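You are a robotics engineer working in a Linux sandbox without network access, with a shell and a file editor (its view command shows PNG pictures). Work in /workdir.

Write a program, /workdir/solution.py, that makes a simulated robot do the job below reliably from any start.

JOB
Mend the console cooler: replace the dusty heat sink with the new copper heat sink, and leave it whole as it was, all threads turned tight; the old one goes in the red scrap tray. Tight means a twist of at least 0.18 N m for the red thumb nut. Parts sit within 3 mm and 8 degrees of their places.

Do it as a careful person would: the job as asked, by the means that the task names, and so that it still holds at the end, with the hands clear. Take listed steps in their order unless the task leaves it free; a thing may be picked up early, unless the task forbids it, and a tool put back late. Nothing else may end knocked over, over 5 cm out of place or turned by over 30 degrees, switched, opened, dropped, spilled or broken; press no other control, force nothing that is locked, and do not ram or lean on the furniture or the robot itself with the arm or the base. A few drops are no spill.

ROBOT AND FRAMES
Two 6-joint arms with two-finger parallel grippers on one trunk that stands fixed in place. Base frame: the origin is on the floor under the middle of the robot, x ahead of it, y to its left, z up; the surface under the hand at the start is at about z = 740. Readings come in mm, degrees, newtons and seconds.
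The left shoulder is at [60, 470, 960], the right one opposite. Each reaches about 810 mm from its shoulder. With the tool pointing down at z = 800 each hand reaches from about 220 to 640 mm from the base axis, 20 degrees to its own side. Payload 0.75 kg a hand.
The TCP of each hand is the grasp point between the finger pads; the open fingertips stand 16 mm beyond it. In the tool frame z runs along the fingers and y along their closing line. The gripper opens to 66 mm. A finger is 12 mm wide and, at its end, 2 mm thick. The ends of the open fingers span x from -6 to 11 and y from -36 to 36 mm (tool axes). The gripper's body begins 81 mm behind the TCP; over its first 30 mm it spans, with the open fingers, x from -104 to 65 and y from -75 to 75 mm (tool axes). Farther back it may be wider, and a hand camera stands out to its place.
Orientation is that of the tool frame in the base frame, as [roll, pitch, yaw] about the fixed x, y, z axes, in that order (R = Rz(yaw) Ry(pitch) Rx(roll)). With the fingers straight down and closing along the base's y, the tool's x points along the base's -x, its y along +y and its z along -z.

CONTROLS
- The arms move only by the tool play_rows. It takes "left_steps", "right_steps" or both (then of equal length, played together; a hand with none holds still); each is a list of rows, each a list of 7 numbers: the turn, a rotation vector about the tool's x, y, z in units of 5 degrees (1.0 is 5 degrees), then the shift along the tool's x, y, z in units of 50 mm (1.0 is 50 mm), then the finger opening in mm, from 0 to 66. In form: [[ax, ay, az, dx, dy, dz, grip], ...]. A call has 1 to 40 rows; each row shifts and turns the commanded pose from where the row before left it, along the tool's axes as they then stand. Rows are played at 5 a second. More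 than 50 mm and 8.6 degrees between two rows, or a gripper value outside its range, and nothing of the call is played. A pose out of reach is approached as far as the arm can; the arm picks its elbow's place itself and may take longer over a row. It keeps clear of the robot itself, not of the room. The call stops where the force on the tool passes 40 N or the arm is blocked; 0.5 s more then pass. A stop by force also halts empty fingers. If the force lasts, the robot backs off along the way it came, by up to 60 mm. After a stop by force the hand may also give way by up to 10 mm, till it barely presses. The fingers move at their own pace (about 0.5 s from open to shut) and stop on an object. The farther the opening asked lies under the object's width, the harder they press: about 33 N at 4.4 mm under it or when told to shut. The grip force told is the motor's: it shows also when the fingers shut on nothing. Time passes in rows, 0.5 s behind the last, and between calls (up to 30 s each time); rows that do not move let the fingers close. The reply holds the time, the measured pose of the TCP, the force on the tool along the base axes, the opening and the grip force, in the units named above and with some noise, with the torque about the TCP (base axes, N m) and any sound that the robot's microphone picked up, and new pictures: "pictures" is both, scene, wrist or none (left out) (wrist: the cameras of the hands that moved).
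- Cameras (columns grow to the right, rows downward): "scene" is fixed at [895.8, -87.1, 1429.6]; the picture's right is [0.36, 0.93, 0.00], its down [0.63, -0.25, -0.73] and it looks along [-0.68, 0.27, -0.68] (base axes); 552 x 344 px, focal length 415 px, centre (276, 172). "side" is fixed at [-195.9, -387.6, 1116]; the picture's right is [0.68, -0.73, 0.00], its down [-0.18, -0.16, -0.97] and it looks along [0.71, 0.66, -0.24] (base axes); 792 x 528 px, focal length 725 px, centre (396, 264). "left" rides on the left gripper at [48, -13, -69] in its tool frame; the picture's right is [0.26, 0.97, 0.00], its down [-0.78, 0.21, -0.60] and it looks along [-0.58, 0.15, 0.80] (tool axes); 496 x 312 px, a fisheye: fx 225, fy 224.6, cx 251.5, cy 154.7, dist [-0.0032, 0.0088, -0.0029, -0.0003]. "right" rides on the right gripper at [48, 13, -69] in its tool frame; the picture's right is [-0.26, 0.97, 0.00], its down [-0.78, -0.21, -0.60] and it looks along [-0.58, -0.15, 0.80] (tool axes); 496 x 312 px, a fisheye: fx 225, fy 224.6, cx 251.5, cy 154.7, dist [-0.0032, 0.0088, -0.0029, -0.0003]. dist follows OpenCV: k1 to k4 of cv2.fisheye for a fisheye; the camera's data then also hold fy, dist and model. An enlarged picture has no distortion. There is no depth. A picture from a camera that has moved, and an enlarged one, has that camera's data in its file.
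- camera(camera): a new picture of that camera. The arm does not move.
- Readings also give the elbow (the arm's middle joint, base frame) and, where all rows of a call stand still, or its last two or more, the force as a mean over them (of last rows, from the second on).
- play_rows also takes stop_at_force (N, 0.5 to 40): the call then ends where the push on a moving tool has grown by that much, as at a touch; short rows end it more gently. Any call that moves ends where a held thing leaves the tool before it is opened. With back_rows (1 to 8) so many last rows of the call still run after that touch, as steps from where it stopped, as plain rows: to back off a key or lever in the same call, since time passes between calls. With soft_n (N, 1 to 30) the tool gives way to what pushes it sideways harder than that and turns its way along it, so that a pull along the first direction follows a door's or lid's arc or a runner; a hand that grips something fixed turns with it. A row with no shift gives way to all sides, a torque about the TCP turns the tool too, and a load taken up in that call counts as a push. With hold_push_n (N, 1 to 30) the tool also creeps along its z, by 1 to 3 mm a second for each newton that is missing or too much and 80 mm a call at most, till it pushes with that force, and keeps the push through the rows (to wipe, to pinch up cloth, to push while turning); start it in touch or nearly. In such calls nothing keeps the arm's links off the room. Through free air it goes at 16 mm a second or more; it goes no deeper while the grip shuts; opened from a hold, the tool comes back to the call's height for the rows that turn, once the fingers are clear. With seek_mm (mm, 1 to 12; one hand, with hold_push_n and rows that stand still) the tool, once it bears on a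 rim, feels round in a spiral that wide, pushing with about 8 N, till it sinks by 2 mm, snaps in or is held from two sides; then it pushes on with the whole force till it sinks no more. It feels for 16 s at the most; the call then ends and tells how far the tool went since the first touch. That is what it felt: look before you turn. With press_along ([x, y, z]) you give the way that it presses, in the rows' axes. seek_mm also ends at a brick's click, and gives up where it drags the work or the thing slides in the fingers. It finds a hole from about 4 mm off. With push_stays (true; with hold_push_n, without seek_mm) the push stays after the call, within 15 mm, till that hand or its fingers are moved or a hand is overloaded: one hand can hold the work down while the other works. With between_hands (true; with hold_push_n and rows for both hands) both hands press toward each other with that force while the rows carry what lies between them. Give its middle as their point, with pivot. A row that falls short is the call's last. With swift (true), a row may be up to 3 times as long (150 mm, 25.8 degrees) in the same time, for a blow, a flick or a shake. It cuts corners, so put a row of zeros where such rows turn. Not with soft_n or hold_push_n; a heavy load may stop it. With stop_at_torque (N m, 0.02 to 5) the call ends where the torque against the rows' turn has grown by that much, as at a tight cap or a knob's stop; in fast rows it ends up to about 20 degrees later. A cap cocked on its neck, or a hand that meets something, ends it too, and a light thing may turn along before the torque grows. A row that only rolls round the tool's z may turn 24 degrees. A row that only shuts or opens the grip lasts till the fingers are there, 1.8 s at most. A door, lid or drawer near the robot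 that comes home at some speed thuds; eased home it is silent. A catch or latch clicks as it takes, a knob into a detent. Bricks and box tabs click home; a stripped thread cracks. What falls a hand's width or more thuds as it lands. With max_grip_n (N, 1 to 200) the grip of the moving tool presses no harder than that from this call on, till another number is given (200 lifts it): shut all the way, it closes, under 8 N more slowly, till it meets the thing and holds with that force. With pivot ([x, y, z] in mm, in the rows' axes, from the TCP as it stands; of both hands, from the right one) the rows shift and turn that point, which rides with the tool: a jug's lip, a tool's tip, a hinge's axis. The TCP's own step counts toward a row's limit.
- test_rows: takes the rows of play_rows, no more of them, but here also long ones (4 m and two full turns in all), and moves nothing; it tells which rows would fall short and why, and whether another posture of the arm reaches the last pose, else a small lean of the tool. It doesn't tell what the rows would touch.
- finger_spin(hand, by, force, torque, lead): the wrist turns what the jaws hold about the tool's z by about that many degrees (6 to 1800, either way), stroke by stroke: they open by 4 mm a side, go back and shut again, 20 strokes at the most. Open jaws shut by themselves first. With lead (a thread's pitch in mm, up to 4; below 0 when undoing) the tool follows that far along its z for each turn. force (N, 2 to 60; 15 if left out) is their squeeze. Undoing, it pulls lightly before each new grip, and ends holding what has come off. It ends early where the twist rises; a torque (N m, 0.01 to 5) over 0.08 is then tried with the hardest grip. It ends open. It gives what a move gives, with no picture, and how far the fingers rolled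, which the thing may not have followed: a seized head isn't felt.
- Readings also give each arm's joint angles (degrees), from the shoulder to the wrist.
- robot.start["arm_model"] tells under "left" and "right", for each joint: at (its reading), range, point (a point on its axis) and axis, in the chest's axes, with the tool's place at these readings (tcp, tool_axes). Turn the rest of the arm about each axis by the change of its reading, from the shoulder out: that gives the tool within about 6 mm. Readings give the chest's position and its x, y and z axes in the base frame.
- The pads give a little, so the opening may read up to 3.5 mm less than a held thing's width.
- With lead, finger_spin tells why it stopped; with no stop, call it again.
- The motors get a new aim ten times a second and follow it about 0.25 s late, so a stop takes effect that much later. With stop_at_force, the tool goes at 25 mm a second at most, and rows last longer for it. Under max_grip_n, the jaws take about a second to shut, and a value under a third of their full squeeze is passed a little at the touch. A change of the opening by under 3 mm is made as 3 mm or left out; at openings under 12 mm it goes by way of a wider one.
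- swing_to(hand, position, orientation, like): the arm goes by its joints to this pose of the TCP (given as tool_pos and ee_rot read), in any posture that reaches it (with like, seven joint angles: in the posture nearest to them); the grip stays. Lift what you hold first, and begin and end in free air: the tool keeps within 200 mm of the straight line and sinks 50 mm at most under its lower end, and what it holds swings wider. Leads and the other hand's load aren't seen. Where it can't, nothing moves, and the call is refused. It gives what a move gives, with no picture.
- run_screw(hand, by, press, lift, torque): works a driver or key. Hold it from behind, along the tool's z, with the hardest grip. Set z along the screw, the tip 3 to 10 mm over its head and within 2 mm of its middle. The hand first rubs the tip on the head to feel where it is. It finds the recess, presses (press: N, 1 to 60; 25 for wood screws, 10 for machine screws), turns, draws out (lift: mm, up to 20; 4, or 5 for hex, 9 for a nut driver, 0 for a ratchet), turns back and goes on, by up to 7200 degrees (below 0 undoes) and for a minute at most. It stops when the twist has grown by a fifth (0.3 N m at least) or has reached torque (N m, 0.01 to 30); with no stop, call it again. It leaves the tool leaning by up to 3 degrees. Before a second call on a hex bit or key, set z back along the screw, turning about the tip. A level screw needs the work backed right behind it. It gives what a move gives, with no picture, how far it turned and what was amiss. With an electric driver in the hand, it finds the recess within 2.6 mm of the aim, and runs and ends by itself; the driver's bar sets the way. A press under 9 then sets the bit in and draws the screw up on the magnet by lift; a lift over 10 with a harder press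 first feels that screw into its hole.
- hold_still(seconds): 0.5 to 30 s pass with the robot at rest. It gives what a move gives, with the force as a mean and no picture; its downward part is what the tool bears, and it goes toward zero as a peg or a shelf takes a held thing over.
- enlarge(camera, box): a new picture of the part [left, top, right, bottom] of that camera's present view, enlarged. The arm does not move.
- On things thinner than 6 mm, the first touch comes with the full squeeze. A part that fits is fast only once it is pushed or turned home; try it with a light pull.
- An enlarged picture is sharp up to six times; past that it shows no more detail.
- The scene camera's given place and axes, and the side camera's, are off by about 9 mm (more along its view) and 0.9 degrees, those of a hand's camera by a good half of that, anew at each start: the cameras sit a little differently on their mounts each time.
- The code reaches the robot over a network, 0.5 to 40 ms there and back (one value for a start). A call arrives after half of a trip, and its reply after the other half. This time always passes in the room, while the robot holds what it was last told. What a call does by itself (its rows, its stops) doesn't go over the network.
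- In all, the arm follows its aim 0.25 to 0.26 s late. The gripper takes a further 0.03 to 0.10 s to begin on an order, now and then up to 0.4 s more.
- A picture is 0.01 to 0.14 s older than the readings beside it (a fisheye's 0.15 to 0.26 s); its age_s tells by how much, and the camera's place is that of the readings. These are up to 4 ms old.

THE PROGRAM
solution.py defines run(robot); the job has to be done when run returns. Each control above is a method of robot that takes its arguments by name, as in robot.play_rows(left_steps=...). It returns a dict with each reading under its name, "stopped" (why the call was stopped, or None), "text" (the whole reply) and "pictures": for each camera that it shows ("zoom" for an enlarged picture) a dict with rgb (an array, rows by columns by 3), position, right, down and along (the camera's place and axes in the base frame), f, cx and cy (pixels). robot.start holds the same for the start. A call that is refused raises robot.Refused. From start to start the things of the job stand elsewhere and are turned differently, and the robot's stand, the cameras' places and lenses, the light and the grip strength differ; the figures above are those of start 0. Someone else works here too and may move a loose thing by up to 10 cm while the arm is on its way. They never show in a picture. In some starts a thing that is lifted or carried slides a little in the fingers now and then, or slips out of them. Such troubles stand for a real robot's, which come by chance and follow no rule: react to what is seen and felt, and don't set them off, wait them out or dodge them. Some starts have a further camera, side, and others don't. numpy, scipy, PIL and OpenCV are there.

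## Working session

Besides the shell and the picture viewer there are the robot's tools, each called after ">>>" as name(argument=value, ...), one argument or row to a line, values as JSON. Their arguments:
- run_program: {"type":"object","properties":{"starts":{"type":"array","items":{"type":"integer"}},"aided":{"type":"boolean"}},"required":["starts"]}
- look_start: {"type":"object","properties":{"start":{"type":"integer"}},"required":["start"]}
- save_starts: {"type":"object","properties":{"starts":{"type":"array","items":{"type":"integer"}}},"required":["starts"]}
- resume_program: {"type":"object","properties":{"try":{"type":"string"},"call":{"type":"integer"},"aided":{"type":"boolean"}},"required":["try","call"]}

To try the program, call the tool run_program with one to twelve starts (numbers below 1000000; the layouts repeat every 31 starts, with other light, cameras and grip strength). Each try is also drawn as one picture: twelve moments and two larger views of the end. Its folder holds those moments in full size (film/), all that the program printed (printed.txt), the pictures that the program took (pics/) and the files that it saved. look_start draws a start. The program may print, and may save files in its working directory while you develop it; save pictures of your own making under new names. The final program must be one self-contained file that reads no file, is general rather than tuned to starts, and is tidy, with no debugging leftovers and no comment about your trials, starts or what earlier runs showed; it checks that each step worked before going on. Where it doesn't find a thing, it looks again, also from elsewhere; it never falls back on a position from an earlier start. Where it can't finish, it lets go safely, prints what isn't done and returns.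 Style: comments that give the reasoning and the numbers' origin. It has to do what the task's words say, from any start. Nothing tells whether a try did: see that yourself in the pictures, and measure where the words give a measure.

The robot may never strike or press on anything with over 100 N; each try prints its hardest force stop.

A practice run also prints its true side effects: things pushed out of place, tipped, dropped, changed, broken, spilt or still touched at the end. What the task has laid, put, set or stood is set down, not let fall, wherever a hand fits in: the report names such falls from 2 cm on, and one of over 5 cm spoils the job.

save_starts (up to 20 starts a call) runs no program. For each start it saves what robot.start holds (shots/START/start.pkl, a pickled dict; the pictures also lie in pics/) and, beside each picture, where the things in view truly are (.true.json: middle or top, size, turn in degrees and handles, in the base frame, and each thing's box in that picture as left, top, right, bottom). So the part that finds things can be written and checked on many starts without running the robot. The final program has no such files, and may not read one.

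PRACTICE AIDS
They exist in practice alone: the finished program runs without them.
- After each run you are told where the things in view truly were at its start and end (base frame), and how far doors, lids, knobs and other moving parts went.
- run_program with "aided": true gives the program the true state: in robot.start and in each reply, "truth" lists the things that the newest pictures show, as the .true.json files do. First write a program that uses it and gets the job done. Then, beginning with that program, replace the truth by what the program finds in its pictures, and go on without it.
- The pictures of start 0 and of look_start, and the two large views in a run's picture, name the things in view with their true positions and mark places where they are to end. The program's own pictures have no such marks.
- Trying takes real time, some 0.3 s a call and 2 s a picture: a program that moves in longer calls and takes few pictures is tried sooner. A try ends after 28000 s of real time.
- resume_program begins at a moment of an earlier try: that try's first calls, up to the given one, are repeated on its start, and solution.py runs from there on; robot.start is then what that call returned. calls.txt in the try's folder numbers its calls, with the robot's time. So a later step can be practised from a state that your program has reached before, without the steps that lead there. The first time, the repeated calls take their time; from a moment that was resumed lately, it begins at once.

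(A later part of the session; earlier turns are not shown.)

```bash
cd /workdir/dev; cat p0_head.py p1_pose.py p2_shape.py p3_models.py
```

```text
import itertools

import numpy as np
import cv2
from scipy import ndimage
from scipy.optimize import least_squares
from scipy.spatial import ConvexHull
from scipy.spatial.transform import Rotation


# ---------------------------------------------------------------------------
# Poses: 4 x 4 matrices, millimetres and degrees
# ---------------------------------------------------------------------------

def pose(xyz=(0, 0, 0), turn=(0, 0, 0)):
    """Pose from a position and a rotation vector."""
    T = np.eye(4)
    T[:3, :3] = Rotation.from_rotvec(np.array(turn, float), degrees=True).as_matrix()
    T[:3, 3] = xyz
    return T


def shift(x=0.0, y=0.0, z=0.0):
    return pose((x, y, z))


def rot_x(angle):
    return pose(turn=(angle, 0, 0))


def rot_y(angle):
    return pose(turn=(0, angle, 0))


def rot_z(angle):
    return pose(turn=(0, 0, angle))


def inv(T):
    out = np.eye(4)
    out[:3, :3] = T[:3, :3].T
    out[:3, 3] = -T[:3, :3].T @ T[:3, 3]
    return out


def apply(T, points):
    return np.asarray(points, float) @ T[:3, :3].T + T[:3, 3]


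def turn_of(T):
    return Rotation.from_matrix(T[:3, :3]).as_rotvec(degrees=True)


def six(T):
    """Position and rotation vector in one row; pose(*np.split(row, 2)) undoes it."""
    return np.concatenate([T[:3, 3], turn_of(T)])


def yaw_of(T):
    return np.degrees(np.arctan2(T[1, 0] - T[0, 1], T[0, 0] + T[1, 1]))


def tilt_of(T):
    return np.degrees(np.arccos(np.clip(T[2, 2], -1, 1)))


def wrap(angle, period=360.0):
    return (angle + period / 2) % period - period / 2


def norm(v):
    return float(np.linalg.norm(v))


# ---------------------------------------------------------------------------
# Shapes: the edges that a camera can see, and the solids that hide them
# ---------------------------------------------------------------------------

class Shape:
    """A rigid thing: sample points on its edges, and its convex solids."""

    def __init__(self, spacing):
        self.spacing = spacing
        self.points = np.zeros((0, 3))
        self.tangents = np.zeros((0, 3))
        self.solids = []        # (outward normals, offsets) of convex bodies
        self.corners = np.zeros((0, 3))
        self.posts = []         # upright cylinders: their outline depends on the view

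    def _add(self, points, tangents):
        self.points = np.vstack([self.points, points])
        self.tangents = np.vstack([self.tangents, tangents])

    def line(self, a, b):
        a, b = np.array(a, float), np.array(b, float)
        count = max(1, round(norm(b - a) / self.spacing))
        along = (np.arange(count)[:, None] + 0.5) / count
        self._add(a + along * (b - a), np.tile((b - a) / norm(b - a), (count, 1)))

    def outline(self, corners, z):
        for a, b in zip(corners, np.roll(corners, -1, axis=0)):
            self.line((*a, z), (*b, z))

    def circle(self, x, y, z, radius):
        count = max(10, round(2 * np.pi * radius / self.spacing))
        a = (np.arange(count) + 0.5) * 2 * np.pi / count
        self._add(np.c_[x + radius * np.cos(a), y + radius * np.sin(a), np.full(count, z)],
                  np.c_[-np.sin(a), np.cos(a), np.zeros(count)])

    def prism(self, corners, low, high):
        """All edges of an upright prism."""
        self.outline(corners, low)
        self.outline(corners, high)
        for corner in corners:
            self.line((*corner, low), (*corner, high))

    def solid(self, corners):
        planes = np.unique(np.round(ConvexHull(corners).equations, 5), axis=0)
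        self.solids.append((planes[:, :3], planes[:, 3]))
        self.corners = np.vstack([self.corners, corners])

    def block(self, corners, low, high):
        self.solid([(*c, z) for c in corners for z in (low, high)])

    def box(self, corners, low, high):
        self.prism(corners, low, high)
        self.block(corners, low, high)

    def walls(self, outer, inner, high):
        for k in range(len(outer)):
            self.block([outer[k - 1], outer[k], inner[k], inner[k - 1]], 0, high)

    def post(self, x, y, radius, low, high):
        self.block(ngon(x, y, radius), low, high)
        self.posts.append((x, y, radius, low, high))

    def edges_from(self, eye):
        """Edge points and tangents, with the posts' outlines as seen from eye."""
        sides = Shape(self.spacing)
        for x, y, radius, low, high in self.posts:
            dx, dy = eye[0] - x, eye[1] - y
            if np.hypot(dx, dy) > 2 * radius:
                for sign in (1, -1):
                    a = np.arctan2(dy, dx) + sign * np.arccos(radius / np.hypot(dx, dy))
                    foot = (x + radius * np.cos(a), y + radius * np.sin(a))
                    sides.line((*foot, low), (*foot, high))
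        return np.vstack([self.points, sides.points]), np.vstack([self.tangents, sides.tangents])

    def hides(self, eye, points, grow):
        """Which of the points (own frame) lie behind the solids, these grown by grow."""
        hidden = np.zeros(len(points), bool)
        for normals, offsets in self.solids:
            at_point = points @ normals.T + offsets - grow
            at_eye = normals @ eye + offsets - grow
            with np.errstate(divide='ignore', invalid='ignore'):
                crossing = at_point / (at_point - at_eye)
            enter = np.where(at_point > 0, np.where(at_eye < 0, crossing, 2), 0).max(1)
            leave = np.where((at_point <= 0) & (at_eye > 0), crossing, 1).min(1)
            hidden |= enter < leave
        return hidden

    def distance(self, points):
        """About how far the nearest of the points (own frame) lies outside the solids."""
        return min((points @ normals.T + offsets).max(1).min() for normals, offsets in self.solids)


def rect(x, y, size_x, size_y):
    return np.array([(x + i * size_x / 2, y + j * size_y / 2)
                     for i, j in ((-1, -1), (1, -1), (1, 1), (-1, 1))])


def square(size):
    return rect(0, 0, size, size)


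def ngon(x, y, radius, count=12):
    a = np.arange(count) * 2 * np.pi / count
    return np.c_[x + radius * np.cos(a), y + radius * np.sin(a)]


# ---------------------------------------------------------------------------
# The things of the job
#
# Sizes were measured in the hand cameras' pictures. Each thing's origin lies under its
# middle, at the level of its foot. The console's lies under the cooler, with x along the
# line of the two studs and y towards the four ports.
# ---------------------------------------------------------------------------

TABLE = 740.0               # height of the table's top; the job board lies on it
BOARD = TABLE + 12.0
STUD_X, STUD_TOP = 48.0, 98.0
THREAD = 5.7                # how far a nut rises till it is free; it then rests on the stud's tip
FIN_PITCH = 4.79


def console_shape():
    s = Shape(3.0)
    s.outline(rect(0, -5, 200, 150), 15)            # circuit board
    s.block(rect(0, -5, 216, 166), 0, 14.8)
    s.outline(rect(0, -5, 216, 166.2), 21.4)        # the shell's rim
    s.outline(rect(0, -5, 207.6, 157.8), 21.4)
    s.walls(rect(0, -5, 216, 166), rect(0, -5, 208, 158), 21.2)
    for x in (-30, -10, 10, 30):                    # memory chips
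        s.outline(rect(x, -57, 14.3, 10.3), 15.8)
    for x in (-74.85, -47.9, 47.9, 74.85):          # ports
        s.outline(rect(x, 61, 17.6, 16.2), 24.5)
        s.block(rect(x, 61, 17.6, 16.2), 15, 24.5)
    for x, ys in ((-85.9, (25, -30, -45)), (85.9, (30, 15, -45))):      # capacitors
        for y in ys:
            s.circle(x, y, 24.5, 3.65)
            s.block(ngon(x, y, 3.65), 15, 24.5)
    s.outline(square(61.1), 24.1)                   # the socket's frame and the processor in it
    s.walls(square(61.1), square(56), 24)
    s.outline(square(39.4), 16.7)
    s.outline(square(29.6), 18.1)
    for x in (-STUD_X, STUD_X):
        s.post(x, 0, 2.95, 20, STUD_TOP - 1.5)
        s.circle(x, 0, STUD_TOP, 2.0)
    return s


def sink_shape():
    s = Shape(1.5)
    s.block(square(54), 0, 32)
    s.outline(square(54), 0)
    for corner in square(54):
        s.line((*corner, 0), (*corner, 32))
    for k in range(12):
        s.outline(rect((k - 5.5) * FIN_PITCH, 0, 1.36, 54), 32)
    return s


def collar_shape():
    s = Shape(1.5)
    s.box(square(54), 0, 12)
    s.circle(0, 0, 12, 22.2)
    for side in (1, -1):
        s.box(rect(side * 42.25, 0, 30.5, 19.7), 2.1, 12)
        s.circle(side * STUD_X, 0, 12, 3.7)
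        s.post(side * 20.1, side * 20.1, 1.95, 12, 17.5)        # pins that hold the fan
    return s


def fan_shape():
    s = Shape(1.5)
    s.prism(square(50), 0, 15)
    s.block(square(50), 0, 14.2)
    for x, y in square(40.2):
        s.circle(x, y, 15, 2.5)
    s.circle(0, 0, 15, 23.8)
    s.circle(0, 0, 14.5, 8.55)                      # the sticker on the hub
    return s


def bar_shape():
    s = Shape(1.5)
    s.box(rect(0, 0, 117, 15.5), 0, 9)
    for x in (-STUD_X, STUD_X):
        s.circle(x, 0, 9, 3.8)
    return s


def nut_shape():
    s = Shape(0.7)
    ridges = [apply(rot_z(20 * k + angle), (radius, 0, 0))[:2] for k in range(18)
              for angle, radius in ((-2, 13.9), (2, 13.9), (8, 13.1), (12, 13.1))]
    s.outline(ridges, 15)
    s.outline(ridges, 5.5)
    s.block(ngon(0, 0, 13.1), 5.5, 15)
    s.circle(0, 0, 15, 3.5)
    return s


def tray_shape():
    s = Shape(3.0)
    for k in range(4):                              # the corners are round, so they are left out
        for half, z in ((49.7, 26.5), (49.0, 0)):
            s.line(*apply(rot_z(90 * k), [(half, -40, z), (half, 40, z)]))
    s.block(square(97), 0, 4)
    s.walls(square(97), square(94), 26.3)
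    return s


def board_shape():
    s = Shape(8.0)
    s.outline(rect(0, 0, 620, 240), 12)
    s.block(rect(0, 0, 620, 240), 0, 11.8)
    return s


def fingers_shape(opening):
    """The two fingers in the tool's frame, with the outline that the hand's camera sees."""
    s = Shape(1.0)
    for side in (1, -1):
        def at(x, outward, z):
            return x, side * (opening / 2 + outward), z

        s.line(at(-2.1, 0, 16), at(-19.8, 4.9, -34))
        s.line(at(-2.1, 0, 16), at(7.8, 0, 16))
        s.line(at(7.8, 2.0, 16), at(13.8, 15.0, -14))
        s.solid([at(-2.1, 0, 16), at(7.8, 0, 16), at(7.8, 2.0, 16), at(-2.1, 2.0, 16),
                 at(-19.8, 4.9, -34), at(17.8, 4.9, -34), at(17.8, 23.7, -34), at(-10, 23.7, -34)])
    return s


def hand_shape(opening, lens):
    """All of the hand that could touch something: fingers, body (as given) and camera."""
    s = fingers_shape(opening)
    s.block(rect(-19.5, 0, 169, 150), -200, -81)
    s.block(rect(lens[0], lens[1], 44, 44), -81, lens[2] + 6)
    return s


def stand_shape():
    """The robot's own stand: a slab that may overhang the table, and the arms' feet on it."""
    s = Shape(10.0)
    s.box(rect(0, 0, 384, 1200), 770, 833)
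    for y in (-470, 470):
        s.box(ngon(60, y, 80), 833, 905)
    return s


def leaflet_shape():
    """The leaflet on its prop, leaning back from the middle of its foot."""
    s = Shape(10.0)
    s.solid([(x, y, z) for x in (-215, 215) for y, z in ((0, 0), (195, 0), (175, 265))])
    for x in (-215, 215):
        s.line((x, 0, 0), (x, 175, 265))
    return s


class Thing:
    """Something on the table, and what is known of its place.

    size:   of its bounding box; the fingers close along its y.
    colour: of its top, as log(red / green), log(blue / green) and log(brightness).
    period: the turn about z after which it looks the same.
    seat:   its place in the console.
    marks:  the points of it that have to meet their mates: holes, or corners.
    entry:  how far over the seat these first meet.
    """

    def __init__(self, name, shape, size, colour, period, seat=None, marks=(), entry=0.0):
        self.name, self.shape, self.size, self.colour = name, shape, np.array(size, float), colour
        self.period, self.seat, self.entry = period, seat, entry
        self.marks = np.array([(*mark, 0.0) for mark in marks])
        self.T = None           # its pose, once it is found
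        self.seated = False     # it sits in the console and moves with it
        self.spot = None        # the place kept free to lay it down

    def corners(self):
        return np.array([(*c, z) for c in rect(0, 0, *self.size[:2]) for z in (0, self.size[2])])


def make_things():
    red, holes = (1.1, -0.15, 3.9), [(-STUD_X, 0), (STUD_X, 0)]
    sinks = [Thing(name, sink_shape(), (54, 54, 32), colour, 180, shift(z=19), square(54), 5)
             for name, colour in (('dusty heat sink', (0.2, -0.18, 3.7)),
                                  ('copper heat sink', (0.48, -0.33, 4.2)))]
    nuts = [Thing(name, nut_shape(), (27, 27, 15), red, 20, shift(x, 0, 87), [(0, 0)], 11)
            for name, x in (('first thumb nut', -STUD_X), ('second thumb nut', STUD_X))]
    return [
        Thing('job board', board_shape(), (620, 240, 12), (0.09, -0.03, 4.9), 180),
        Thing('console', console_shape(), (216, 176, 21.4), (-0.45, 0.28, 4.2), 360),
        Thing('scrap tray', tray_shape(), (100, 100, 26.5), red, 90),
        *sinks,
        Thing('air collar', collar_shape(), (115, 54, 12), (-0.38, 0.42, 4.4), 180,
              shift(z=51), holes, 45),
        Thing('fan', fan_shape(), (50, 50, 15), (0.04, -0.07, 3.2), 90,
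              shift(z=63), [(20, 20), (-20, -20)], 8),
        Thing('clamp bar', bar_shape(), (117, 16, 9), (0.04, -0.04, 4.8), 180,
              shift(z=78), holes, 20),
        *nuts]
```

```bash
cd /workdir/dev; cat p4_fit.py p4b_find.py p5_kin.py p6_arm.py
```

```text
# ---------------------------------------------------------------------------
# Pictures, and fitting a shape's edges to them
# ---------------------------------------------------------------------------

class View:
    """One picture with its lens. Camera axes: x right, y down, z along the view."""

    def __init__(self, picture):
        self.rgb = np.asarray(picture['rgb'])[..., :3]
        self.f, self.centre = picture['f'], np.array([picture['cx'], picture['cy']]) - 0.5
        self.dist = picture.get('dist')
        self.told = np.eye(4)
        self.told[:3, :3] = Rotation.from_matrix(
            np.c_[picture['right'], picture['down'], picture['along']]).as_matrix()
        self.told[:3, 3] = picture['position']
        self.smooth = cv2.GaussianBlur(self.rgb.astype(np.float32), (0, 0), 0.6)

    def project(self, points):
        if self.dist is None:
            return self.centre + self.f * points[..., :2] / np.maximum(points[..., 2:], 1e-3)
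        side = np.maximum(np.hypot(points[..., 0], points[..., 1]), 1e-9)
        angle = np.arctan2(side, points[..., 2])
        radius = angle * (1 + sum(k * angle ** (2 * i + 2) for i, k in enumerate(self.dist)))
        return self.centre + self.f * points[..., :2] * (radius / side)[..., None]

    def rays(self, pixels):
        flat = (np.asarray(pixels, float) - self.centre) / self.f
        if self.dist is None:
            return np.concatenate([flat, np.ones_like(flat[..., :1])], -1)
        radius = np.maximum(np.linalg.norm(flat, axis=-1, keepdims=True), 1e-9)
        angle = radius / (1 + sum(k * radius ** (2 * i + 2) for i, k in enumerate(self.dist)))
        return np.concatenate([flat / radius * np.sin(angle), np.cos(angle)], -1)

    def shows(self, points, margin=4):
        pixels = self.project(points)
        size = np.array(self.rgb.shape[1::-1])
        return (points[..., 2] > 5) & ((pixels > margin) & (pixels < size - 1 - margin)).all(-1)


def sample(image, pixels):
    pixels = pixels.astype(np.float32)
    return cv2.remap(image, pixels[..., 0], pixels[..., 1], cv2.INTER_LINEAR,
                     borderMode=cv2.BORDER_REPLICATE)


def seen_edges(view, shape, T, others):
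    """The shape's edge points and tangents that the view shows, in camera axes."""
    eye = inv(T)[:3, 3]
    points, tangents = shape.edges_from(eye)
    keep = view.shows(apply(T, points)) & ~shape.hides(eye, points, -0.15)
    points = apply(T, points)
    for other, place, grow in others:
        back = inv(place)
        keep &= ~other.hides(back[:3, 3], apply(back, points), grow)
    return points[keep], tangents[keep] @ T[:3, :3].T, keep


class Crossings:
    """The picture's edges along the normals of a shape's projected edge points."""

    STEP = 0.5      # pixels between samples of a normal

    def __init__(self, view, points, tangents, frame, reach):
        pixels = view.project(points)
        along = view.project(points + 0.05 * tangents) - pixels
        along /= np.maximum(np.linalg.norm(along, axis=1, keepdims=True), 1e-9)
        normal = along[:, ::-1] * (1, -1)
        # Pixels that each point moves along its normal per mm or degree of the frame.
        moves = [np.tile(axis, (len(points), 1)) for axis in frame[:3, :3].T]
        moves += [np.cross(np.radians(axis), points - frame[:3, 3]) for axis in frame[:3, :3].T]
        self.slope = np.stack([((view.project(points + 0.02 * m) - pixels) * normal).sum(1) / 0.02
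                               for m in moves], 1)
        self.offsets = np.arange(-reach, reach + 0.1, self.STEP)
        lines = pixels[:, None] + self.offsets[None, :, None] * normal[:, None]
        profile = sum(sample(view.smooth, lines + t * along[:, None]) for t in range(-2, 3)) / 5
        change = np.linalg.norm(ndimage.gaussian_filter1d(profile, 1.3, axis=1, order=1), axis=2)
        change /= self.STEP
        left, mid, right = change[:, :-2], change[:, 1:-1], change[:, 2:]
        peak = (mid > left) & (mid >= right)
        fine = 0.5 * (left - right) / np.minimum(left - 2 * mid + right, -1e-9)
        self.where = self.offsets[1:-1] + self.STEP * np.clip(fine, -0.5, 0.5)
        # Contrast is taken relative to the brightness, so that dark parts count as well. Grain
        # gives about 0.01 a pixel, a clear edge 0.1 and more.
        contrast = mid / (profile[:, 1:-1].mean(2) + 40)
        self.strength = np.where(peak, contrast ** 2 / (contrast ** 2 + 0.04 ** 2), 0)
        self.pixels, self.normal = pixels, normal

    def scores(self, steps, width):
        """How well the edges agree after each of the steps, blurred by width pixels."""
        table = self.strength.copy()
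        for k in range(1, int(2.5 * width / self.STEP) + 1):
            faded = self.strength * np.exp(-0.5 * (k * self.STEP / width) ** 2)
            table[:, k:] = np.maximum(table[:, k:], faded[:, :-k])
            table[:, :-k] = np.maximum(table[:, :-k], faded[:, k:])
        table[:, 0] = table[:, -1] = 0
        column = np.rint((steps @ self.slope.T - self.offsets[1]) / self.STEP).astype(int)
        return table[np.arange(len(table)), np.clip(column, 0, table.shape[1] - 1)].sum(1)

    def nearest(self, step, width):
        """For each point its best edge near where the step takes it, and that edge's weight."""
        miss = self.where - (self.slope @ step)[:, None]
        weight = self.strength * np.exp(-0.5 * (miss / width) ** 2)
        rows, best = np.arange(len(miss)), weight.argmax(1)
        return self.where[rows, best], weight[rows, best]


class Fit:
    """A fitted pose, the share of its seen edges that were found, and its spread."""

    def __init__(self, T, share=0.0, count=0, spread=None):
        self.T, self.share, self.count, self.spread = T, share, count, spread


def fit_shape(view, shape, guess, frame, sigma, others=()):
    """Pose of the shape in camera axes.

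    The guess is taken to be off by sigma: three shifts along, and three turns about, the
    axes of frame. Others lists (shape, pose, grow) of what may stand in front. A random
    search on ever sharper edges finds the right neighbourhood, weighted least squares
    does the rest.
    """
    sigma = np.asarray(sigma, float)
    random = np.random.default_rng(0)
    total = np.zeros(6)

    def placed(step):
        return frame @ pose(step[:3], step[3:]) @ inv(frame) @ guess

    def look(reach):
        points, tangents, _ = seen_edges(view, shape, placed(total), others)
        if len(points) < 12:
            return None
        return Crossings(view, points, tangents, frame @ shift(*total[:3]), reach)

    def settle(edges, step, widths):
        for width in widths:
            where, weight = edges.nearest(step, width)
            # Neighbouring points err together, so each counts as if off by 1.5 pixels.
            weighted = edges.slope.T * weight / 1.5 ** 2
            hessian = weighted @ edges.slope + np.diag(sigma ** -2)
            step = np.linalg.solve(hessian, weighted @ where - total / sigma ** 2)
        return step, hessian, weight

    edges = look(2)
    if edges is None:
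        return Fit(guess)
    blur = float(np.median(np.linalg.norm(edges.slope * sigma, axis=1)))
    for share in (1.0, 0.4):
        edges = look(np.clip(3.5 * blur * share, 6, 70))
        if edges is None:
            return Fit(guess)
        scatter, steps = sigma * share, np.zeros((1, 6))
        width = max(0.35 * blur * share, 1.0)
        while True:
            steps = np.vstack([steps, steps[random.integers(len(steps), size=1500)]
                               + scatter * random.normal(size=(1500, 6))])
            score = edges.scores(steps, width) - (((total + steps) / sigma) ** 2).sum(1)
            steps = steps[np.argsort(-score)[:40]]
            if width <= 1.0:
                break
            width, scatter = max(0.65 * width, 1.0), 0.55 * scatter
        steps = np.array([settle(edges, s, (2.5, 1.8, 1.3, 1.0))[0] for s in steps[::4]])
        total = total + steps[np.argmax(
            edges.scores(steps, 0.9) - (((total + steps) / sigma) ** 2).sum(1))]
    for _ in range(2):
        edges = look(5)
        if edges is None:
            return Fit(guess)
        step, hessian, weight = settle(edges, np.zeros(6), (1.2, 1.0, 0.9, 0.9))
        total = total + step
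    return Fit(placed(total), float(weight.mean()), len(weight),
               np.sqrt(np.diag(np.linalg.inv(hessian))))


# ---------------------------------------------------------------------------
# Looking for a thing anywhere: the picture is laid flat and matched with the thing's top
# ---------------------------------------------------------------------------

class TopView:
    """A picture laid out on the plane z = 0 of a frame: rows along y, columns along x."""

    def __init__(self, view, frame, xs, ys, others=()):
        self.frame, self.xs, self.ys, self.mm = frame, xs, ys, xs[1] - xs[0]
        x, y = np.meshgrid(xs, ys)
        points = apply(inv(view.pose) @ frame, np.stack([x, y, 0 * x], -1))
        pixels = view.project(points)
        # The picture is smoothed to the grid's fineness, so that fine patterns don't alias.
        fine = view.f * self.mm / max(abs((inv(frame) @ view.pose)[2, 3]), 50)
        self.rgb = sample(cv2.GaussianBlur(view.smooth, (0, 0), max(0.3 * fine, 0.3)), pixels)
        self.seen = view.shows(points)
        for shape, place, grow in others:
            self.seen[self.seen] = ~shape.hides(inv(place)[:3, 3],
                                                apply(inv(place), points[self.seen]), grow)
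        dy, dx = [ndimage.gaussian_filter(self.rgb, (1, 1, 0), order=order) /
                  (self.rgb.mean(2, keepdims=True) + 40) for order in ((1, 0, 0), (0, 1, 0))]
        # An edge's direction is kept as a doubled angle, since its sense does not matter.
        field = ((dx + 1j * dy) ** 2).sum(2)
        self.edges = field / (np.abs(field) + 0.04 ** 2) * self.seen
        logs = np.log(cv2.GaussianBlur(self.rgb, (0, 0), 1.5) + 10)
        self.colour = np.stack([logs[..., 0] - logs[..., 1], logs[..., 2] - logs[..., 1],
                                logs.mean(2)], -1)

    def likeness(self, colour, spread=(0.17, 0.17, 0.8)):
        """From 0 to 1. Light and colour cast move a colour by about the spread."""
        return np.exp(-0.5 * (((self.colour - colour) / spread) ** 2).sum(2)) * self.seen

    def matches(self, thing, count=3):
        """The likeliest poses of the thing, if its top lies in this plane, best first."""
        top = np.abs(thing.shape.points[:, 2] - thing.size[2]) < 3.5
        points, tangents = thing.shape.points[top], thing.shape.tangents[top]
        inside = np.mgrid[-0.45:0.45:12j, -0.45:0.45:12j, 1:1:1j].reshape(3, -1).T * thing.size
        half = int(norm(thing.size[:2]) / 2 / self.mm) + 3
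        edges = ndimage.gaussian_filter(self.edges, 0.8).astype(np.complex64)
        maps = (edges.real.copy(), edges.imag.copy(), self.likeness(thing.colour).astype(np.float32))

        def gathered(image, where, weights):
            kernel = np.zeros((2 * half + 1,) * 2, np.float32)
            cells = np.rint(where[:, :2] / self.mm).astype(int) + half
            np.add.at(kernel, (cells[:, 1], cells[:, 0]), weights / len(where))
            return cv2.filter2D(image, -1, kernel, borderType=cv2.BORDER_CONSTANT)

        # Each step turns the thing's far end by about two cells.
        yaws = np.arange(0, min(thing.period, 180), min(np.degrees(2.0 / half), 6))
        best, best_yaw = np.zeros(self.seen.shape), np.zeros(self.seen.shape)
        for yaw in yaws:
            turned, along = apply(rot_z(yaw), points), apply(rot_z(yaw), tangents)
            across = -(along[:, 0] + 1j * along[:, 1]) ** 2
            agree = gathered(maps[0], turned, across.real) + gathered(maps[1], turned, across.imag)
            score = (agree + 0.2) * (gathered(maps[2], apply(rot_z(yaw), inside), 1.0) + 0.03)
            best_yaw[score > best] = yaw
            best = np.maximum(best, score)
        poses = []
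        for _ in range(count):
            row, column = np.unravel_index(best.argmax(), best.shape)
            poses.append((best[row, column], self.frame @ pose(
                (self.xs[column], self.ys[row], -thing.size[2]), (0, 0, best_yaw[row, column]))))
            cv2.circle(best, (int(column), int(row)), int(0.7 * min(thing.size[:2]) / self.mm) + 3, 0, -1)
        return poses


# ---------------------------------------------------------------------------
# The arms' geometry (lengths and ranges as robot.start["arm_model"] gives them)
# ---------------------------------------------------------------------------

SHOULDER = {'left': np.array([60.0, 470.0, 960.0]), 'right': np.array([60.0, -470.0, 960.0])}
UPPER_ARM, ELBOW_OFFSET, FOREARM, HAND = 300.0, 59.55, 300.0, 199.7


def forward(side, q):
    """Tool pose for azimuth, shoulder, elbow, forearm roll, wrist pitch and tool roll."""
    T = shift(*SHOULDER[side]) @ rot_z(q[0]) @ rot_y(q[1]) @ shift(ELBOW_OFFSET, 0, UPPER_ARM)
    T = T @ rot_y(q[2] - 90) @ shift(FOREARM) @ rot_x(q[3]) @ rot_y(q[4]) @ rot_x(q[5])
    return T @ shift(HAND) @ rot_y(90)


def wrist_of(side, T):
    return T[:3, 3] - HAND * T[:3, 2] - SHOULDER[side]


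def joints(side, T):
    """The joint angles, elbow up, that give the tool pose T."""
    wrist = wrist_of(side, T)
    upper, span = np.hypot(ELBOW_OFFSET, UPPER_ARM), norm(wrist)

    def angle(a, b, opposite):
        return np.degrees(np.arccos(np.clip((a * a + b * b - opposite ** 2) / (2 * a * b), -1, 1)))

    crank = np.degrees(np.arctan2(ELBOW_OFFSET, UPPER_ARM))
    azimuth = np.degrees(np.arctan2(wrist[1], wrist[0]))
    shoulder = np.degrees(np.arccos(wrist[2] / span)) - angle(span, upper, FOREARM) - crank
    elbow = 180 - angle(upper, FOREARM, span) + crank
    rest = inv(rot_z(azimuth) @ rot_y(shoulder + elbow - 90)) @ T @ rot_y(-90)
    return np.array([azimuth, shoulder, elbow,
                     *Rotation.from_matrix(rest[:3, :3]).as_euler('XYX', degrees=True)])


def jacobian(side, q):
    """Shift (mm) and turn (degrees) of the TCP, in base axes, per degree of each joint."""
    here, columns = forward(side, q), []
    for step in 0.01 * np.eye(6):
        there = forward(side, q + step)
        columns.append(np.r_[there[:3, 3] - here[:3, 3], turn_of(there @ inv(here))] / 0.01)
    return np.array(columns).T


def between(A, B, share):
    """The pose that share of the way from A to B."""
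    T = A @ pose(turn=share * turn_of(inv(A) @ B))
    T[:3, 3] = A[:3, 3] + share * (B[:3, 3] - A[:3, 3])
    return T


# ---------------------------------------------------------------------------
# One arm: moving it exactly in spite of friction and of wrong joint zeros
# ---------------------------------------------------------------------------

# Friction lets each joint trail its aim. Reading minus aim, in degrees, while the joint turns
# up (first row) and down (second row), as measured; each arm refines its own copy as it goes.
LAG = np.array([[-0.1, -0.25, -0.5, 0.0, -0.2, -0.1],
                [0.2, 1.25, 0.2, 0.3, 0.3, 0.3]])
OPEN = 66.0
# The joints' ranges. Wrist pitch is kept over 12 degrees: near 0 the two rolls line up and race.
LOWEST = np.array([-170, -100, 5, -150, 12, -169])
HIGHEST = np.array([170, 69.5, 170, 150, 123, 169])
REACH = 595.0               # of the wrist from the shoulder; the robot stops at 597


class Trouble(Exception):
    """A step that did not work."""


class Lost(Trouble):
    """A thing is not where it should be."""

    def __init__(self, thing):
        super().__init__(f'the {thing.name} is not where it was')
        self.thing = thing


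class Arm:
    def __init__(self, robot, side):
        self.robot, self.side = robot, side
        self.zeros = np.zeros(6)            # true joint angles minus read ones
        self.lag = LAG.copy()
        self.grip = OPEN
        self.calibrated = False
        self.take(robot.start)
        self.aim = self.read.copy()         # the commanded pose, from which the next row starts
        self.mount = inv(self.read) @ View(robot.start['pictures'][side]).told

    def take(self, reply):
        self.reply = reply
        self.read = shift(*reply[self.side + '_tool_pos'])
        self.read[:3, :3] = Rotation.from_euler(
            'xyz', reply[self.side + '_ee_rot'], degrees=True).as_matrix()
        self.read_q = joints(self.side, self.read)
        self.opening = reply[self.side + '_opening']

    @property
    def tool(self):
        return forward(self.side, self.read_q + self.zeros)

    @property
    def camera(self):
        return self.tool @ self.mount

    @property
    def push(self):
        """The upward force on the tool. Friction alone gives about 3 N while it sinks."""
        return self.reply[self.side + '_force'][2]

    def reaches(self, T, spare=0.0):
        """Whether the pose can be taken, with spare mm of reach and degrees of roll left."""
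        if norm(wrist_of(self.side, T)) > REACH + 5:
            return False
        q = joints(self.side, T) - self.zeros
        return (norm(wrist_of(self.side, forward(self.side, q))) < REACH - spare
                and (q > LOWEST).all() and (q < HIGHEST).all() and abs(q[5]) < HIGHEST[5] - spare)

    def rolled(self, T, roll):
        """The pose turned about its z, so that the last joint reads roll."""
        return T @ rot_z(roll + self.zeros[5] - joints(self.side, T)[5])

    def within_reach(self, T):
        """The pose, drawn level towards the shoulder if it lies too far out."""
        x, y, z = wrist_of(self.side, T)
        excess = max(0.0, 1 - np.sqrt(REACH ** 2 - z * z) / np.hypot(x, y))
        return shift(-excess * x, -excess * y) @ T

    def play(self, aims, still=0, **options):
        """Plays rows through the aims. True if all of them ran."""
        rows = []
        for aim in aims:
            start, whole = self.aim, six(inv(self.aim) @ aim)
            pure_roll = norm(whole[:5]) < 1e-6
            count = int(max(norm(whole[:3]) / 49, norm(whole[3:]) / (23.9 if pure_roll else 8.5))) + 1
            for k in range(count):
                stage = between(start, aim, (k + 1) / count)
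                step, self.aim = six(inv(self.aim) @ stage), stage
                rows.append([*(step[3:] / 5).tolist(), *(step[:3] / 50).tolist(), self.grip])
        rows += [[0.0] * 6 + [self.grip]] * still
        for k in range(0, len(rows), 40):
            self.take(self.robot.play_rows(**{self.side + '_steps': rows[k:k + 40]}, **options))
            if self.reply['stopped']:       # the robot then takes its reading as the aim
                self.aim = self.read.copy()
                return False
        return True

    def move(self, *poses, step=30.0, free=True, **options):
        """Moves the true tool along straight lines through the poses, step mm a row.

        Each joint's aim leads by its lag, so that the tool itself keeps to the line. A move
        through free air tells what the lags are.
        """
        here, q = self.tool, self.read_q
        lag = q - joints(self.side, self.aim)
        aims, run = [], np.zeros(6)
        for T in map(self.within_reach, poses):
            # The tool's roll goes by its joint, which cannot pass its stop.
            q0, q1 = joints(self.side, here), joints(self.side, T)
            count = int(max(norm(T[:3, 3] - here[:3, 3]) / step,
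                            np.abs(q1 - q0).max() / min(7.0, step))) + 1
            for share in np.arange(1, count + 1) / count:
                stage = between(here @ rot_z(-q0[5]), T @ rot_z(-q1[5]), share)
                wanted = joints(self.side, self.within_reach(stage))
                wanted[5] = q0[5] + share * (q1[5] - q0[5])
                change = wanted - self.zeros - q
                q = q + change
                run = np.where(run * change > 0, run + change, change)
                lag = np.where(np.abs(run) < 0.03, lag, np.where(run > 0, *self.lag))
                aims.append(forward(self.side, q - lag))
            here = T
        done = self.play(aims, **options)
        miss = np.where(np.abs(run) < 0.03, 0, self.read_q - q)
        if done and np.abs(miss).max() > 3:     # more than any lag: the robot has cut the aim short
            self.aim = self.read.copy()
            return False
        if done and free:
            self.lag += miss * np.where([run > 0, run < 0], 0.55, 0.25)
            self.lag = np.clip(self.lag, LAG - 1, LAG + 1)
        return done

    def roll_to(self, angle, step=23.0, **options):
        """Turns the last joint alone to that reading."""
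        by = angle - joints(self.side, self.aim)[5]
        count = int(abs(by) / step) + 1
        return self.play([self.aim @ rot_z(by * (k + 1) / count) for k in range(count)], **options)

    def relax(self):
        """Puts each joint's aim in the middle of its friction, so that it no longer presses."""
        self.play([forward(self.side, self.read_q - self.lag.mean(0))])

    def set_grip(self, opening, **options):
        self.grip = float(opening)
        return self.play([], still=2, **options)

    def picture(self, box=None):
        """A picture of the hand's camera, enlarged to the box. Its pose is the calibrated one."""
        # A picture is up to 0.26 s older than the readings, so the arm has to be at rest.
        self.take(self.robot.hold_still(seconds=0.5))
        if box is None:
            view = View(self.robot.camera(camera=self.side)['pictures'][self.side])
        else:
            view = View(self.robot.enlarge(camera=self.side, box=list(box))['pictures']['zoom'])
        view.pose = self.camera
        return view
```

```bash
cd /workdir/dev; cat p7_eyes.py
```

```text
# ---------------------------------------------------------------------------
# The workplace: where everything is, and how that is found out
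# ---------------------------------------------------------------------------

HIGH = 1040.0               # the TCP's height for looking round: over the leaflet's top
FOUND = 0.5                 # share of a thing's edges that a fit has to find


def upright(point, yaw=0.0):
    """Tool pose with the fingers straight down."""
    return shift(*point) @ rot_z(yaw) @ rot_y(180)


def raised(T, by):
    return shift(z=by) @ T


def leaned(T, point, towards, angle):
    """T turned about the point, so that what is above the point leans towards a place."""
    axis = np.cross((0, 0, 1), np.asarray(towards) - point)
    return shift(*point) @ pose(turn=angle * axis / norm(axis)) @ shift(*-np.asarray(point)) @ T


class Workplace:
    def __init__(self, robot):
        self.robot = robot
        self.arms = [Arm(robot, 'left'), Arm(robot, 'right')]
        self.arm = None         # the one at work; the other waits at its own side
        self.things = make_things()
        (self.board, self.console, self.tray, self.dusty, self.copper,
         self.collar, self.fan, self.bar, *self.nuts) = self.things
        for part in (self.dusty, self.collar, self.fan, self.bar, *self.nuts):
            part.seated = True
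        self.held = None        # the thing in the fingers
        self.in_hand = None     # and its pose in the tool's frame
        self.fixtures = [(stand_shape(), np.eye(4))]
        self.leaflet = None     # its pose
        # Bare ground, in cells of 2 mm in the board's frame: from the board's near edge (the
        # table ends there) to behind the leaflet's foot, and 140 mm beyond either end.
        self.xs, self.ys = np.arange(-450.0, 451, 2), np.arange(-120.0, 341, 2)
        self.bare, self.seen = np.zeros((2, len(self.ys), len(self.xs)), bool)

    # --- getting about ---

    def go(self, *poses, **options):
        """Moves the working arm through free air."""
        if not self.arm.move(*poses, **options):
            raise Trouble(f'the {self.arm.side} arm was stopped: {self.arm.reply["stopped"]}')

    def go_home(self, arm):
        self.arm = arm
        home = upright((300, np.sign(SHOULDER[arm.side][1]) * 380, HIGH))
        self.travel(arm.rolled(home, 0), HIGH)

    def use(self, arm):
        """Makes this the working arm, and calibrates it as soon as the console is known."""
        if arm is not self.arm:
            self.go_home(self.arm)
            self.arm = arm
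        if not arm.calibrated and self.console.T is not None:
            self.calibrate()

    def travel(self, T, level):
        """Up to the level, across, and down to the pose; round the leaflet's corner if need be."""
        way = [raised(end, max(level - end[2, 3], 0)) for end in (self.arm.tool, T)]
        if self.leaflet is not None and level < HIGH - 1:
            behind = [max(apply(inv(self.leaflet), end[:3, 3])[1] + 30, 0) for end in way]
            way[1:1] = [shift(*-depth * self.leaflet[:3, 1]) @ end
                        for depth, end in zip(behind, way) if depth]
        self.go(*way, T)

    def view_pose(self, arm, point, height, yaw=None, roll=0.0, lean=0):
        """A pose, leaning no more than it must, that shows the point clear of the fingers.

        The view is free between the tool's own direction and 29 degrees from it. The point is
        put at 14 degrees; the camera sits 48 mm beside the TCP and 69 mm behind it.
        """
        for angle in range(lean, 46, 3):
            far = (height - point[2]) / np.cos(np.radians(angle))
            T = leaned(upright(point + (0, 0, far), yaw or 0.0), point, SHOULDER[arm.side], angle)
            for T in [arm.rolled(T, roll)] if yaw is None else [T, T @ rot_z(180)]:
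                T = T @ shift(0.25 * (far + 69) - 48)
                if arm.reaches(T, 5):
                    return T
        return None

    # --- seeing things ---

    def place(self, thing, T):
        """Notes a thing's pose. What sits in the console goes with it."""
        if thing is self.console:
            for part in self.things:
                if part.seated:
                    part.T = T @ (part.seat if part.T is None else inv(thing.T) @ part.T)
        thing.T = T

    def in_front(self):
        """The fingers and what they hold, as fit_shape takes what may hide a thing."""
        hand = inv(self.arm.mount)
        return ([(fingers_shape(self.arm.opening), hand, 1.5)]
                + ([(self.held.shape, hand @ self.in_hand, 1.5)] if self.held else []))

    def screens(self, view, thing):
        """All that may hide the thing: the hand, and whatever reaches higher than its foot."""
        foot = -np.inf if thing.T is None else thing.T[2, 3] + 2
        return self.in_front() + [
            (other.shape, inv(view.pose) @ other.T, 0.0) for other in self.things[1:]
            if other not in (thing, self.held) and other.T is not None
            and other.T[2, 3] + other.size[2] > foot]

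    def close_up(self, points, margin):
        """A picture enlarged on the points, with margin mm round them."""
        lens = View(self.robot.start['pictures'][self.arm.side])
        points = apply(inv(self.arm.camera), points)
        pixels, size = lens.project(points), np.array(lens.rgb.shape[1::-1])
        side = np.ptp(pixels, axis=0).max() + 2 * lens.f * margin / np.linalg.norm(points, axis=1).mean()
        side = np.clip(side, size[0] / 6, size[1])
        corner = np.clip((pixels.min(0) + pixels.max(0) - side) / 2, 0, size - side)
        return self.arm.picture([int(c) for c in (*corner, *(corner + side))])

    def fit(self, view, thing, guesses, sigma):
        """The best fit of the thing from any of the guesses, in the base frame."""
        others = self.screens(view, thing)

        def attempt(guess, sigma):
            T = inv(view.pose) @ guess
            return fit_shape(view, thing.shape, T, T @ shift(z=thing.size[2]), sigma, others)

        best = max((attempt(guess, sigma) for guess in guesses), key=lambda fit: fit.share)
        if thing in (self.dusty, self.copper):      # the fit may have locked on one fin off
            best = max([attempt(view.pose @ best.T @ shift(k * FIN_PITCH), np.minimum(sigma, 1.5))
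                        for k in (-1, 0, 1)], key=lambda fit: fit.share)
        elif max(sigma[:3]) > 4:
            best = attempt(view.pose @ best.T, np.minimum(sigma, 2.5))
        best.T = view.pose @ best.T
        if thing in self.nuts:      # which way its ridges point does not matter
            best.T = best.T @ rot_z(yaw_of(inv(best.T) @ guesses[0]))
        return best

    def see_console(self, view, spread=3.0):
        """Takes the console's pose from the picture: it is loose, and slides easily."""
        for sigma in (spread, 10.0):
            fit = self.fit(view, self.console, [self.console.T],
                           (sigma, sigma, 1.5, 0.4, 0.4, sigma / 2))
            if fit.share > FOUND:
                return self.place(self.console, fit.T)
        raise Lost(self.console)

    def see(self, thing, spread):
        """Takes a close look at a thing that should lie within spread mm of where it is noted."""
        view = self.close_up(apply(thing.T, thing.corners()), 2 * spread + 5)
        turn = 8 if thing in self.nuts else np.degrees(2 * spread / norm(thing.size[:2]))
        fit = self.fit(view, thing, [thing.T], (spread, spread, spread / 3, 2, 2, turn))
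        if fit.share < FOUND:
            raise Lost(thing)
        # A fit's tilt is uncertain by a degree or two; so little means that it lies flat.
        flat = shift(*fit.T[:3, 3]) @ rot_z(yaw_of(fit.T))
        top = shift(z=thing.size[2])
        self.place(thing, fit.T if tilt_of(fit.T) > 4 else shift(*(fit.T @ top - flat @ top)[:3, 3]) @ flat)

    def see_held(self, view):
        """Where the thing sits in the fingers. It can slide, and turn about their closing line."""
        thing, hand = self.held, inv(self.arm.mount)
        others = self.in_front()[:1]
        yaw = 8 if thing in self.nuts else 1
        for spread in (2.0, 6.0):
            fits = [fit_shape(view, thing.shape, hand @ self.in_hand @ shift(k * FIN_PITCH),
                              hand @ shift(3, 0, 12), (spread, 0.5, spread, 1, 2 * spread, yaw), others)
                    for k in ((0, -1, 1) if thing in (self.dusty, self.copper) else (0,))]
            fit = max(fits, key=lambda fit: fit.share)
            if fit.share > FOUND:
                found = inv(hand) @ fit.T
                if thing in self.nuts:
                    found = found @ rot_z(yaw_of(inv(found) @ self.in_hand))
                self.in_hand = found
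                return
        raise Trouble(f'the {thing.name} does not show in the fingers')

    def look_at_console(self):
        view = self.close_up(apply(self.console.T, self.console.corners()), 0)
        self.see_console(view)
        return view

    # --- finding things ---

    def level_at(self, point):
        """The height of the ground there."""
        if self.board.T is None:
            return BOARD
        on_board = np.abs(apply(inv(self.board.T), point)[:2]) < self.board.size[:2] / 2
        return BOARD if on_board.all() else TABLE

    def candidates(self, view, thing, middle, radius, screens=()):
        cell = 3.0 if thing.size[0] > 200 else 2.0 if radius > 250 else 1.5
        span = np.arange(-radius, radius, cell)
        level = TABLE if thing is self.board else BOARD
        top = TopView(view, shift(*middle[:2], level + thing.size[2]), span, span, screens)
        return top.matches(thing)

    def spot(self, view, thing, middle, radius=240):
        """Whether the thing shows in the working hand's wide picture. If so, it is noted."""
        for score, guess in self.candidates(view, thing, middle, radius, self.in_front()):
            twin = [nut for nut in self.nuts if thing in self.nuts and nut is not thing]
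            if score < 0.12 or any(norm(nut.T[:2, 3] - guess[:2, 3]) < 20 for nut in twin):
                continue
            if thing is not self.board:
                guess[2, 3] = self.level_at(guess[:3, 3])
            close = view if thing is self.board else self.close_up(apply(guess, thing.corners()), 25)
            guesses, sigma = [guess], (6, 6, 3, 1, 1, 4)
            if thing is self.console:       # the arm is not calibrated yet, and either way may fit
                guesses, sigma = [guess, guess @ rot_z(180)], (10, 10, 10, 3, 3, 4)
            elif thing in (self.dusty, self.copper):
                guesses, sigma = [guess @ rot_z(30 * k) for k in range(6)], (6, 6, 3, 6, 6, 10)
            fit = self.fit(close, thing, guesses, sigma)
            if fit.share > FOUND:
                if thing.T is not None:     # of its like-looking poses, the one nearest the last
                    turned = yaw_of(inv(fit.T) @ thing.T)
                    fit.T = fit.T @ rot_z(turned - wrap(turned, thing.period))
                self.place(thing, fit.T)
                return True
        return False

    def places_to_look(self, thing):
        """Where it was, then where the fixed cameras see its like, then all over."""
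        if thing.T is not None:
            yield thing.T[:3, 3]
        self.go_home(self.arm)
        for name in ('scene', 'side'):
            if name in self.robot.start['pictures']:
                view = View(self.robot.camera(camera=name)['pictures'][name])
                view.pose = view.told
                yield from (T[:3, 3] for _, T in self.candidates(view, thing, (400, 0), 500)[:2])
        yield from ((x, y, BOARD) for x in (330, 500) for y in (0, -250, 250, -450, 450))

    def find(self, thing):
        for point in self.places_to_look(thing):
            point = np.array((*point[:2], BOARD))
            nearest = min(self.arms, key=lambda arm: norm(SHOULDER[arm.side] - point))
            if not self.held and not (self.arm.calibrated
                                      and self.view_pose(self.arm, point, HIGH) is not None):
                self.use(nearest)
            T = self.view_pose(self.arm, point, HIGH)
            if T is not None:
                self.travel(T, HIGH)
                if self.spot(self.arm.picture(), thing, point):
                    return
        raise Trouble(f'the {thing.name} is nowhere to be seen')

    # --- calibration ---

    def calibrate(self):
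        """Finds where the camera sits on the hand, and the errors of the joints' zeros.

        The fingers give the first. The second follows from views of the console from all
        round, for it lies level and still. The second arm is fitted to the first one's console.
        """
        arm, console = self.arm, self.console
        known = any(other.calibrated for other in self.arms)
        start, mount, sights = shift(*console.T[:2, 3], BOARD) @ rot_z(yaw_of(console.T)), None, []

        def misfits(x):
            C, lens = start @ pose(x[12:15], (0, 0, x[15])), mount @ pose(x[6:9], x[9:12])
            # A degree counts as 3 mm, which it is at the distance of the views.
            gaps = [six(inv(forward(arm.side, q + x[:6])) @ C @ inv(lens @ T)) * (1, 1, 1, 3, 3, 3)
                    for q, T in sights]
            trust = (0.7, 0.7, 0.7, 0.5) if known else (50, 50, 0.7, 20)
            return np.concatenate([*gaps, x / np.r_[[5] * 6, [1] * 3, [0.5] * 3, trust]])

        for x, height, roll, lean in ((0, 230, 0, 0), (-30, 215, 100, 0), (40, 175, -60, 9),
                                      (0, 190, -150, 0), (0, 165, 20, 0)):
            T = self.view_pose(arm, apply(console.T, (x, 0, 30)), BOARD + height, None, roll, lean)
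            if T is None:
                continue
            self.travel(T, BOARD + 165)
            if mount is None:
                mount = arm.mount = self.see_fingers()
            view = self.close_up(apply(console.T, console.corners()), 10)
            # Errors of the joints turn the whole view about the hand.
            seen, hand = inv(view.pose) @ console.T, inv(arm.mount)
            for spread in (12 if len(sights) < 2 else 5, 2.5):
                self.place(console, view.pose @ seen)
                fit = fit_shape(view, console.shape, seen, hand, [spread] * 3 + [spread / 4] * 3,
                                self.screens(view, console))
                seen = fit.T
            if fit.share > FOUND:
                sights.append((arm.read_q, seen))
            x = least_squares(misfits, np.zeros(16)).x
            arm.zeros, arm.mount = x[:6], mount @ pose(x[6:9], x[9:12])
            self.place(console, start @ pose(x[12:15], (0, 0, x[15])))
        if len(sights) < 3 or np.abs(misfits(x)).max() > 4:
            raise Lost(console)
        arm.calibrated = True

    def see_fingers(self):
        """The camera's pose on the hand. Its turn is told well, its place only to some mm."""
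        arm = self.arm
        view, T = arm.picture((130, 50, 370, 290)), inv(arm.mount)
        for spread in (7, 2):
            fit = fit_shape(view, fingers_shape(min(arm.opening, OPEN)), T, T @ shift(*arm.mount[:3, 3]),
                            [spread] * 3 + [0.4] * 3)
            T = fit.T
        return inv(T) if fit.share > FOUND else arm.mount

    # --- the first look round ---

    def survey(self):
        for arm in self.arms:
            self.go_home(arm)
        self.find(self.console)
        self.use(self.arm)
        self.travel(self.view_pose(self.arm, self.console.T[:3, 3], HIGH, yaw_of(self.console.T) + 90),
                    HIGH)
        if not self.spot(self.arm.picture(), self.board, self.console.T[:3, 3], 520):
            self.find(self.board)
        if self.board.T[0, 1] < 0:          # its y is to point away from the robot
            self.board.T = self.board.T @ rot_z(180)
        self.board.T = shift(*self.board.T[:2, 3], TABLE) @ rot_z(yaw_of(self.board.T))
        for x, y in ((-300, -10), (-60, 180), (260, 170), (220, 0)):
            point = apply(self.board.T, (x, y, 12))
            T = self.view_pose(self.arm, point, HIGH, yaw_of(self.board.T) + 90)
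            if T is not None:
                self.travel(T, HIGH)
                view = self.arm.picture()
                self.map_ground(view)
                for thing in (self.tray, self.copper):
                    if thing.T is None:
                        self.spot(view, thing, point)
        self.bare = ndimage.binary_closing(np.pad(self.bare, 2, 'edge'))[2:-2, 2:-2]    # grain
        self.find_leaflet()
        for thing in (self.tray, self.copper):
            if thing.T is None:
                self.find(thing)

    def map_ground(self, view):
        """Adds what the picture shows to be bare board or bare mat: no edges, and their colour."""
        top = TopView(view, self.board.T @ shift(z=6), self.xs, self.ys, self.in_front())
        x, y = np.meshgrid(self.xs, self.ys)
        plain = ndimage.binary_erosion(top.seen & (np.abs(top.edges) < 0.35), iterations=1, border_value=1)
        self.seen |= top.seen
        on_board = (np.abs(x) < 310) & (np.abs(y) < 120)
        for zone, colour in ((on_board, self.board.colour), (~on_board, (-0.2, 0.2, 4.5))):
            alike = plain & zone & (top.likeness(colour) > 0.25)
            if alike.any():
                usual = np.median(top.colour[alike], axis=0)
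                self.bare |= plain & zone & (top.likeness(usual, (0.08, 0.08, 0.6)) > 0.25)

    def find_leaflet(self):
        """Its foot is the line behind the board with bare mat before it and none behind it."""
        covered = np.where(self.bare, -1, self.seen * 1) * (self.ys > 130)[:, None]
        across, back = np.mgrid[-200:201:20, -22.5:60:15].reshape(2, -1)
        x, y, yaw = np.mgrid[-200:201:10, 130:300:4, -24:25:2].reshape(3, -1, 1)
        spots = x + 1j * y + (across + 1j * back) * np.exp(1j * np.radians(yaw))
        cells = [(spots.imag - self.ys[0]) / 2, (spots.real - self.xs[0]) / 2]
        best = (ndimage.map_coordinates(covered, cells, order=0) @ np.sign(back)).argmax()
        self.leaflet = self.board.T @ pose((x[best, 0], y[best, 0], 0), (0, 0, yaw[best, 0]))
        self.fixtures.append((leaflet_shape(), self.leaflet))
```

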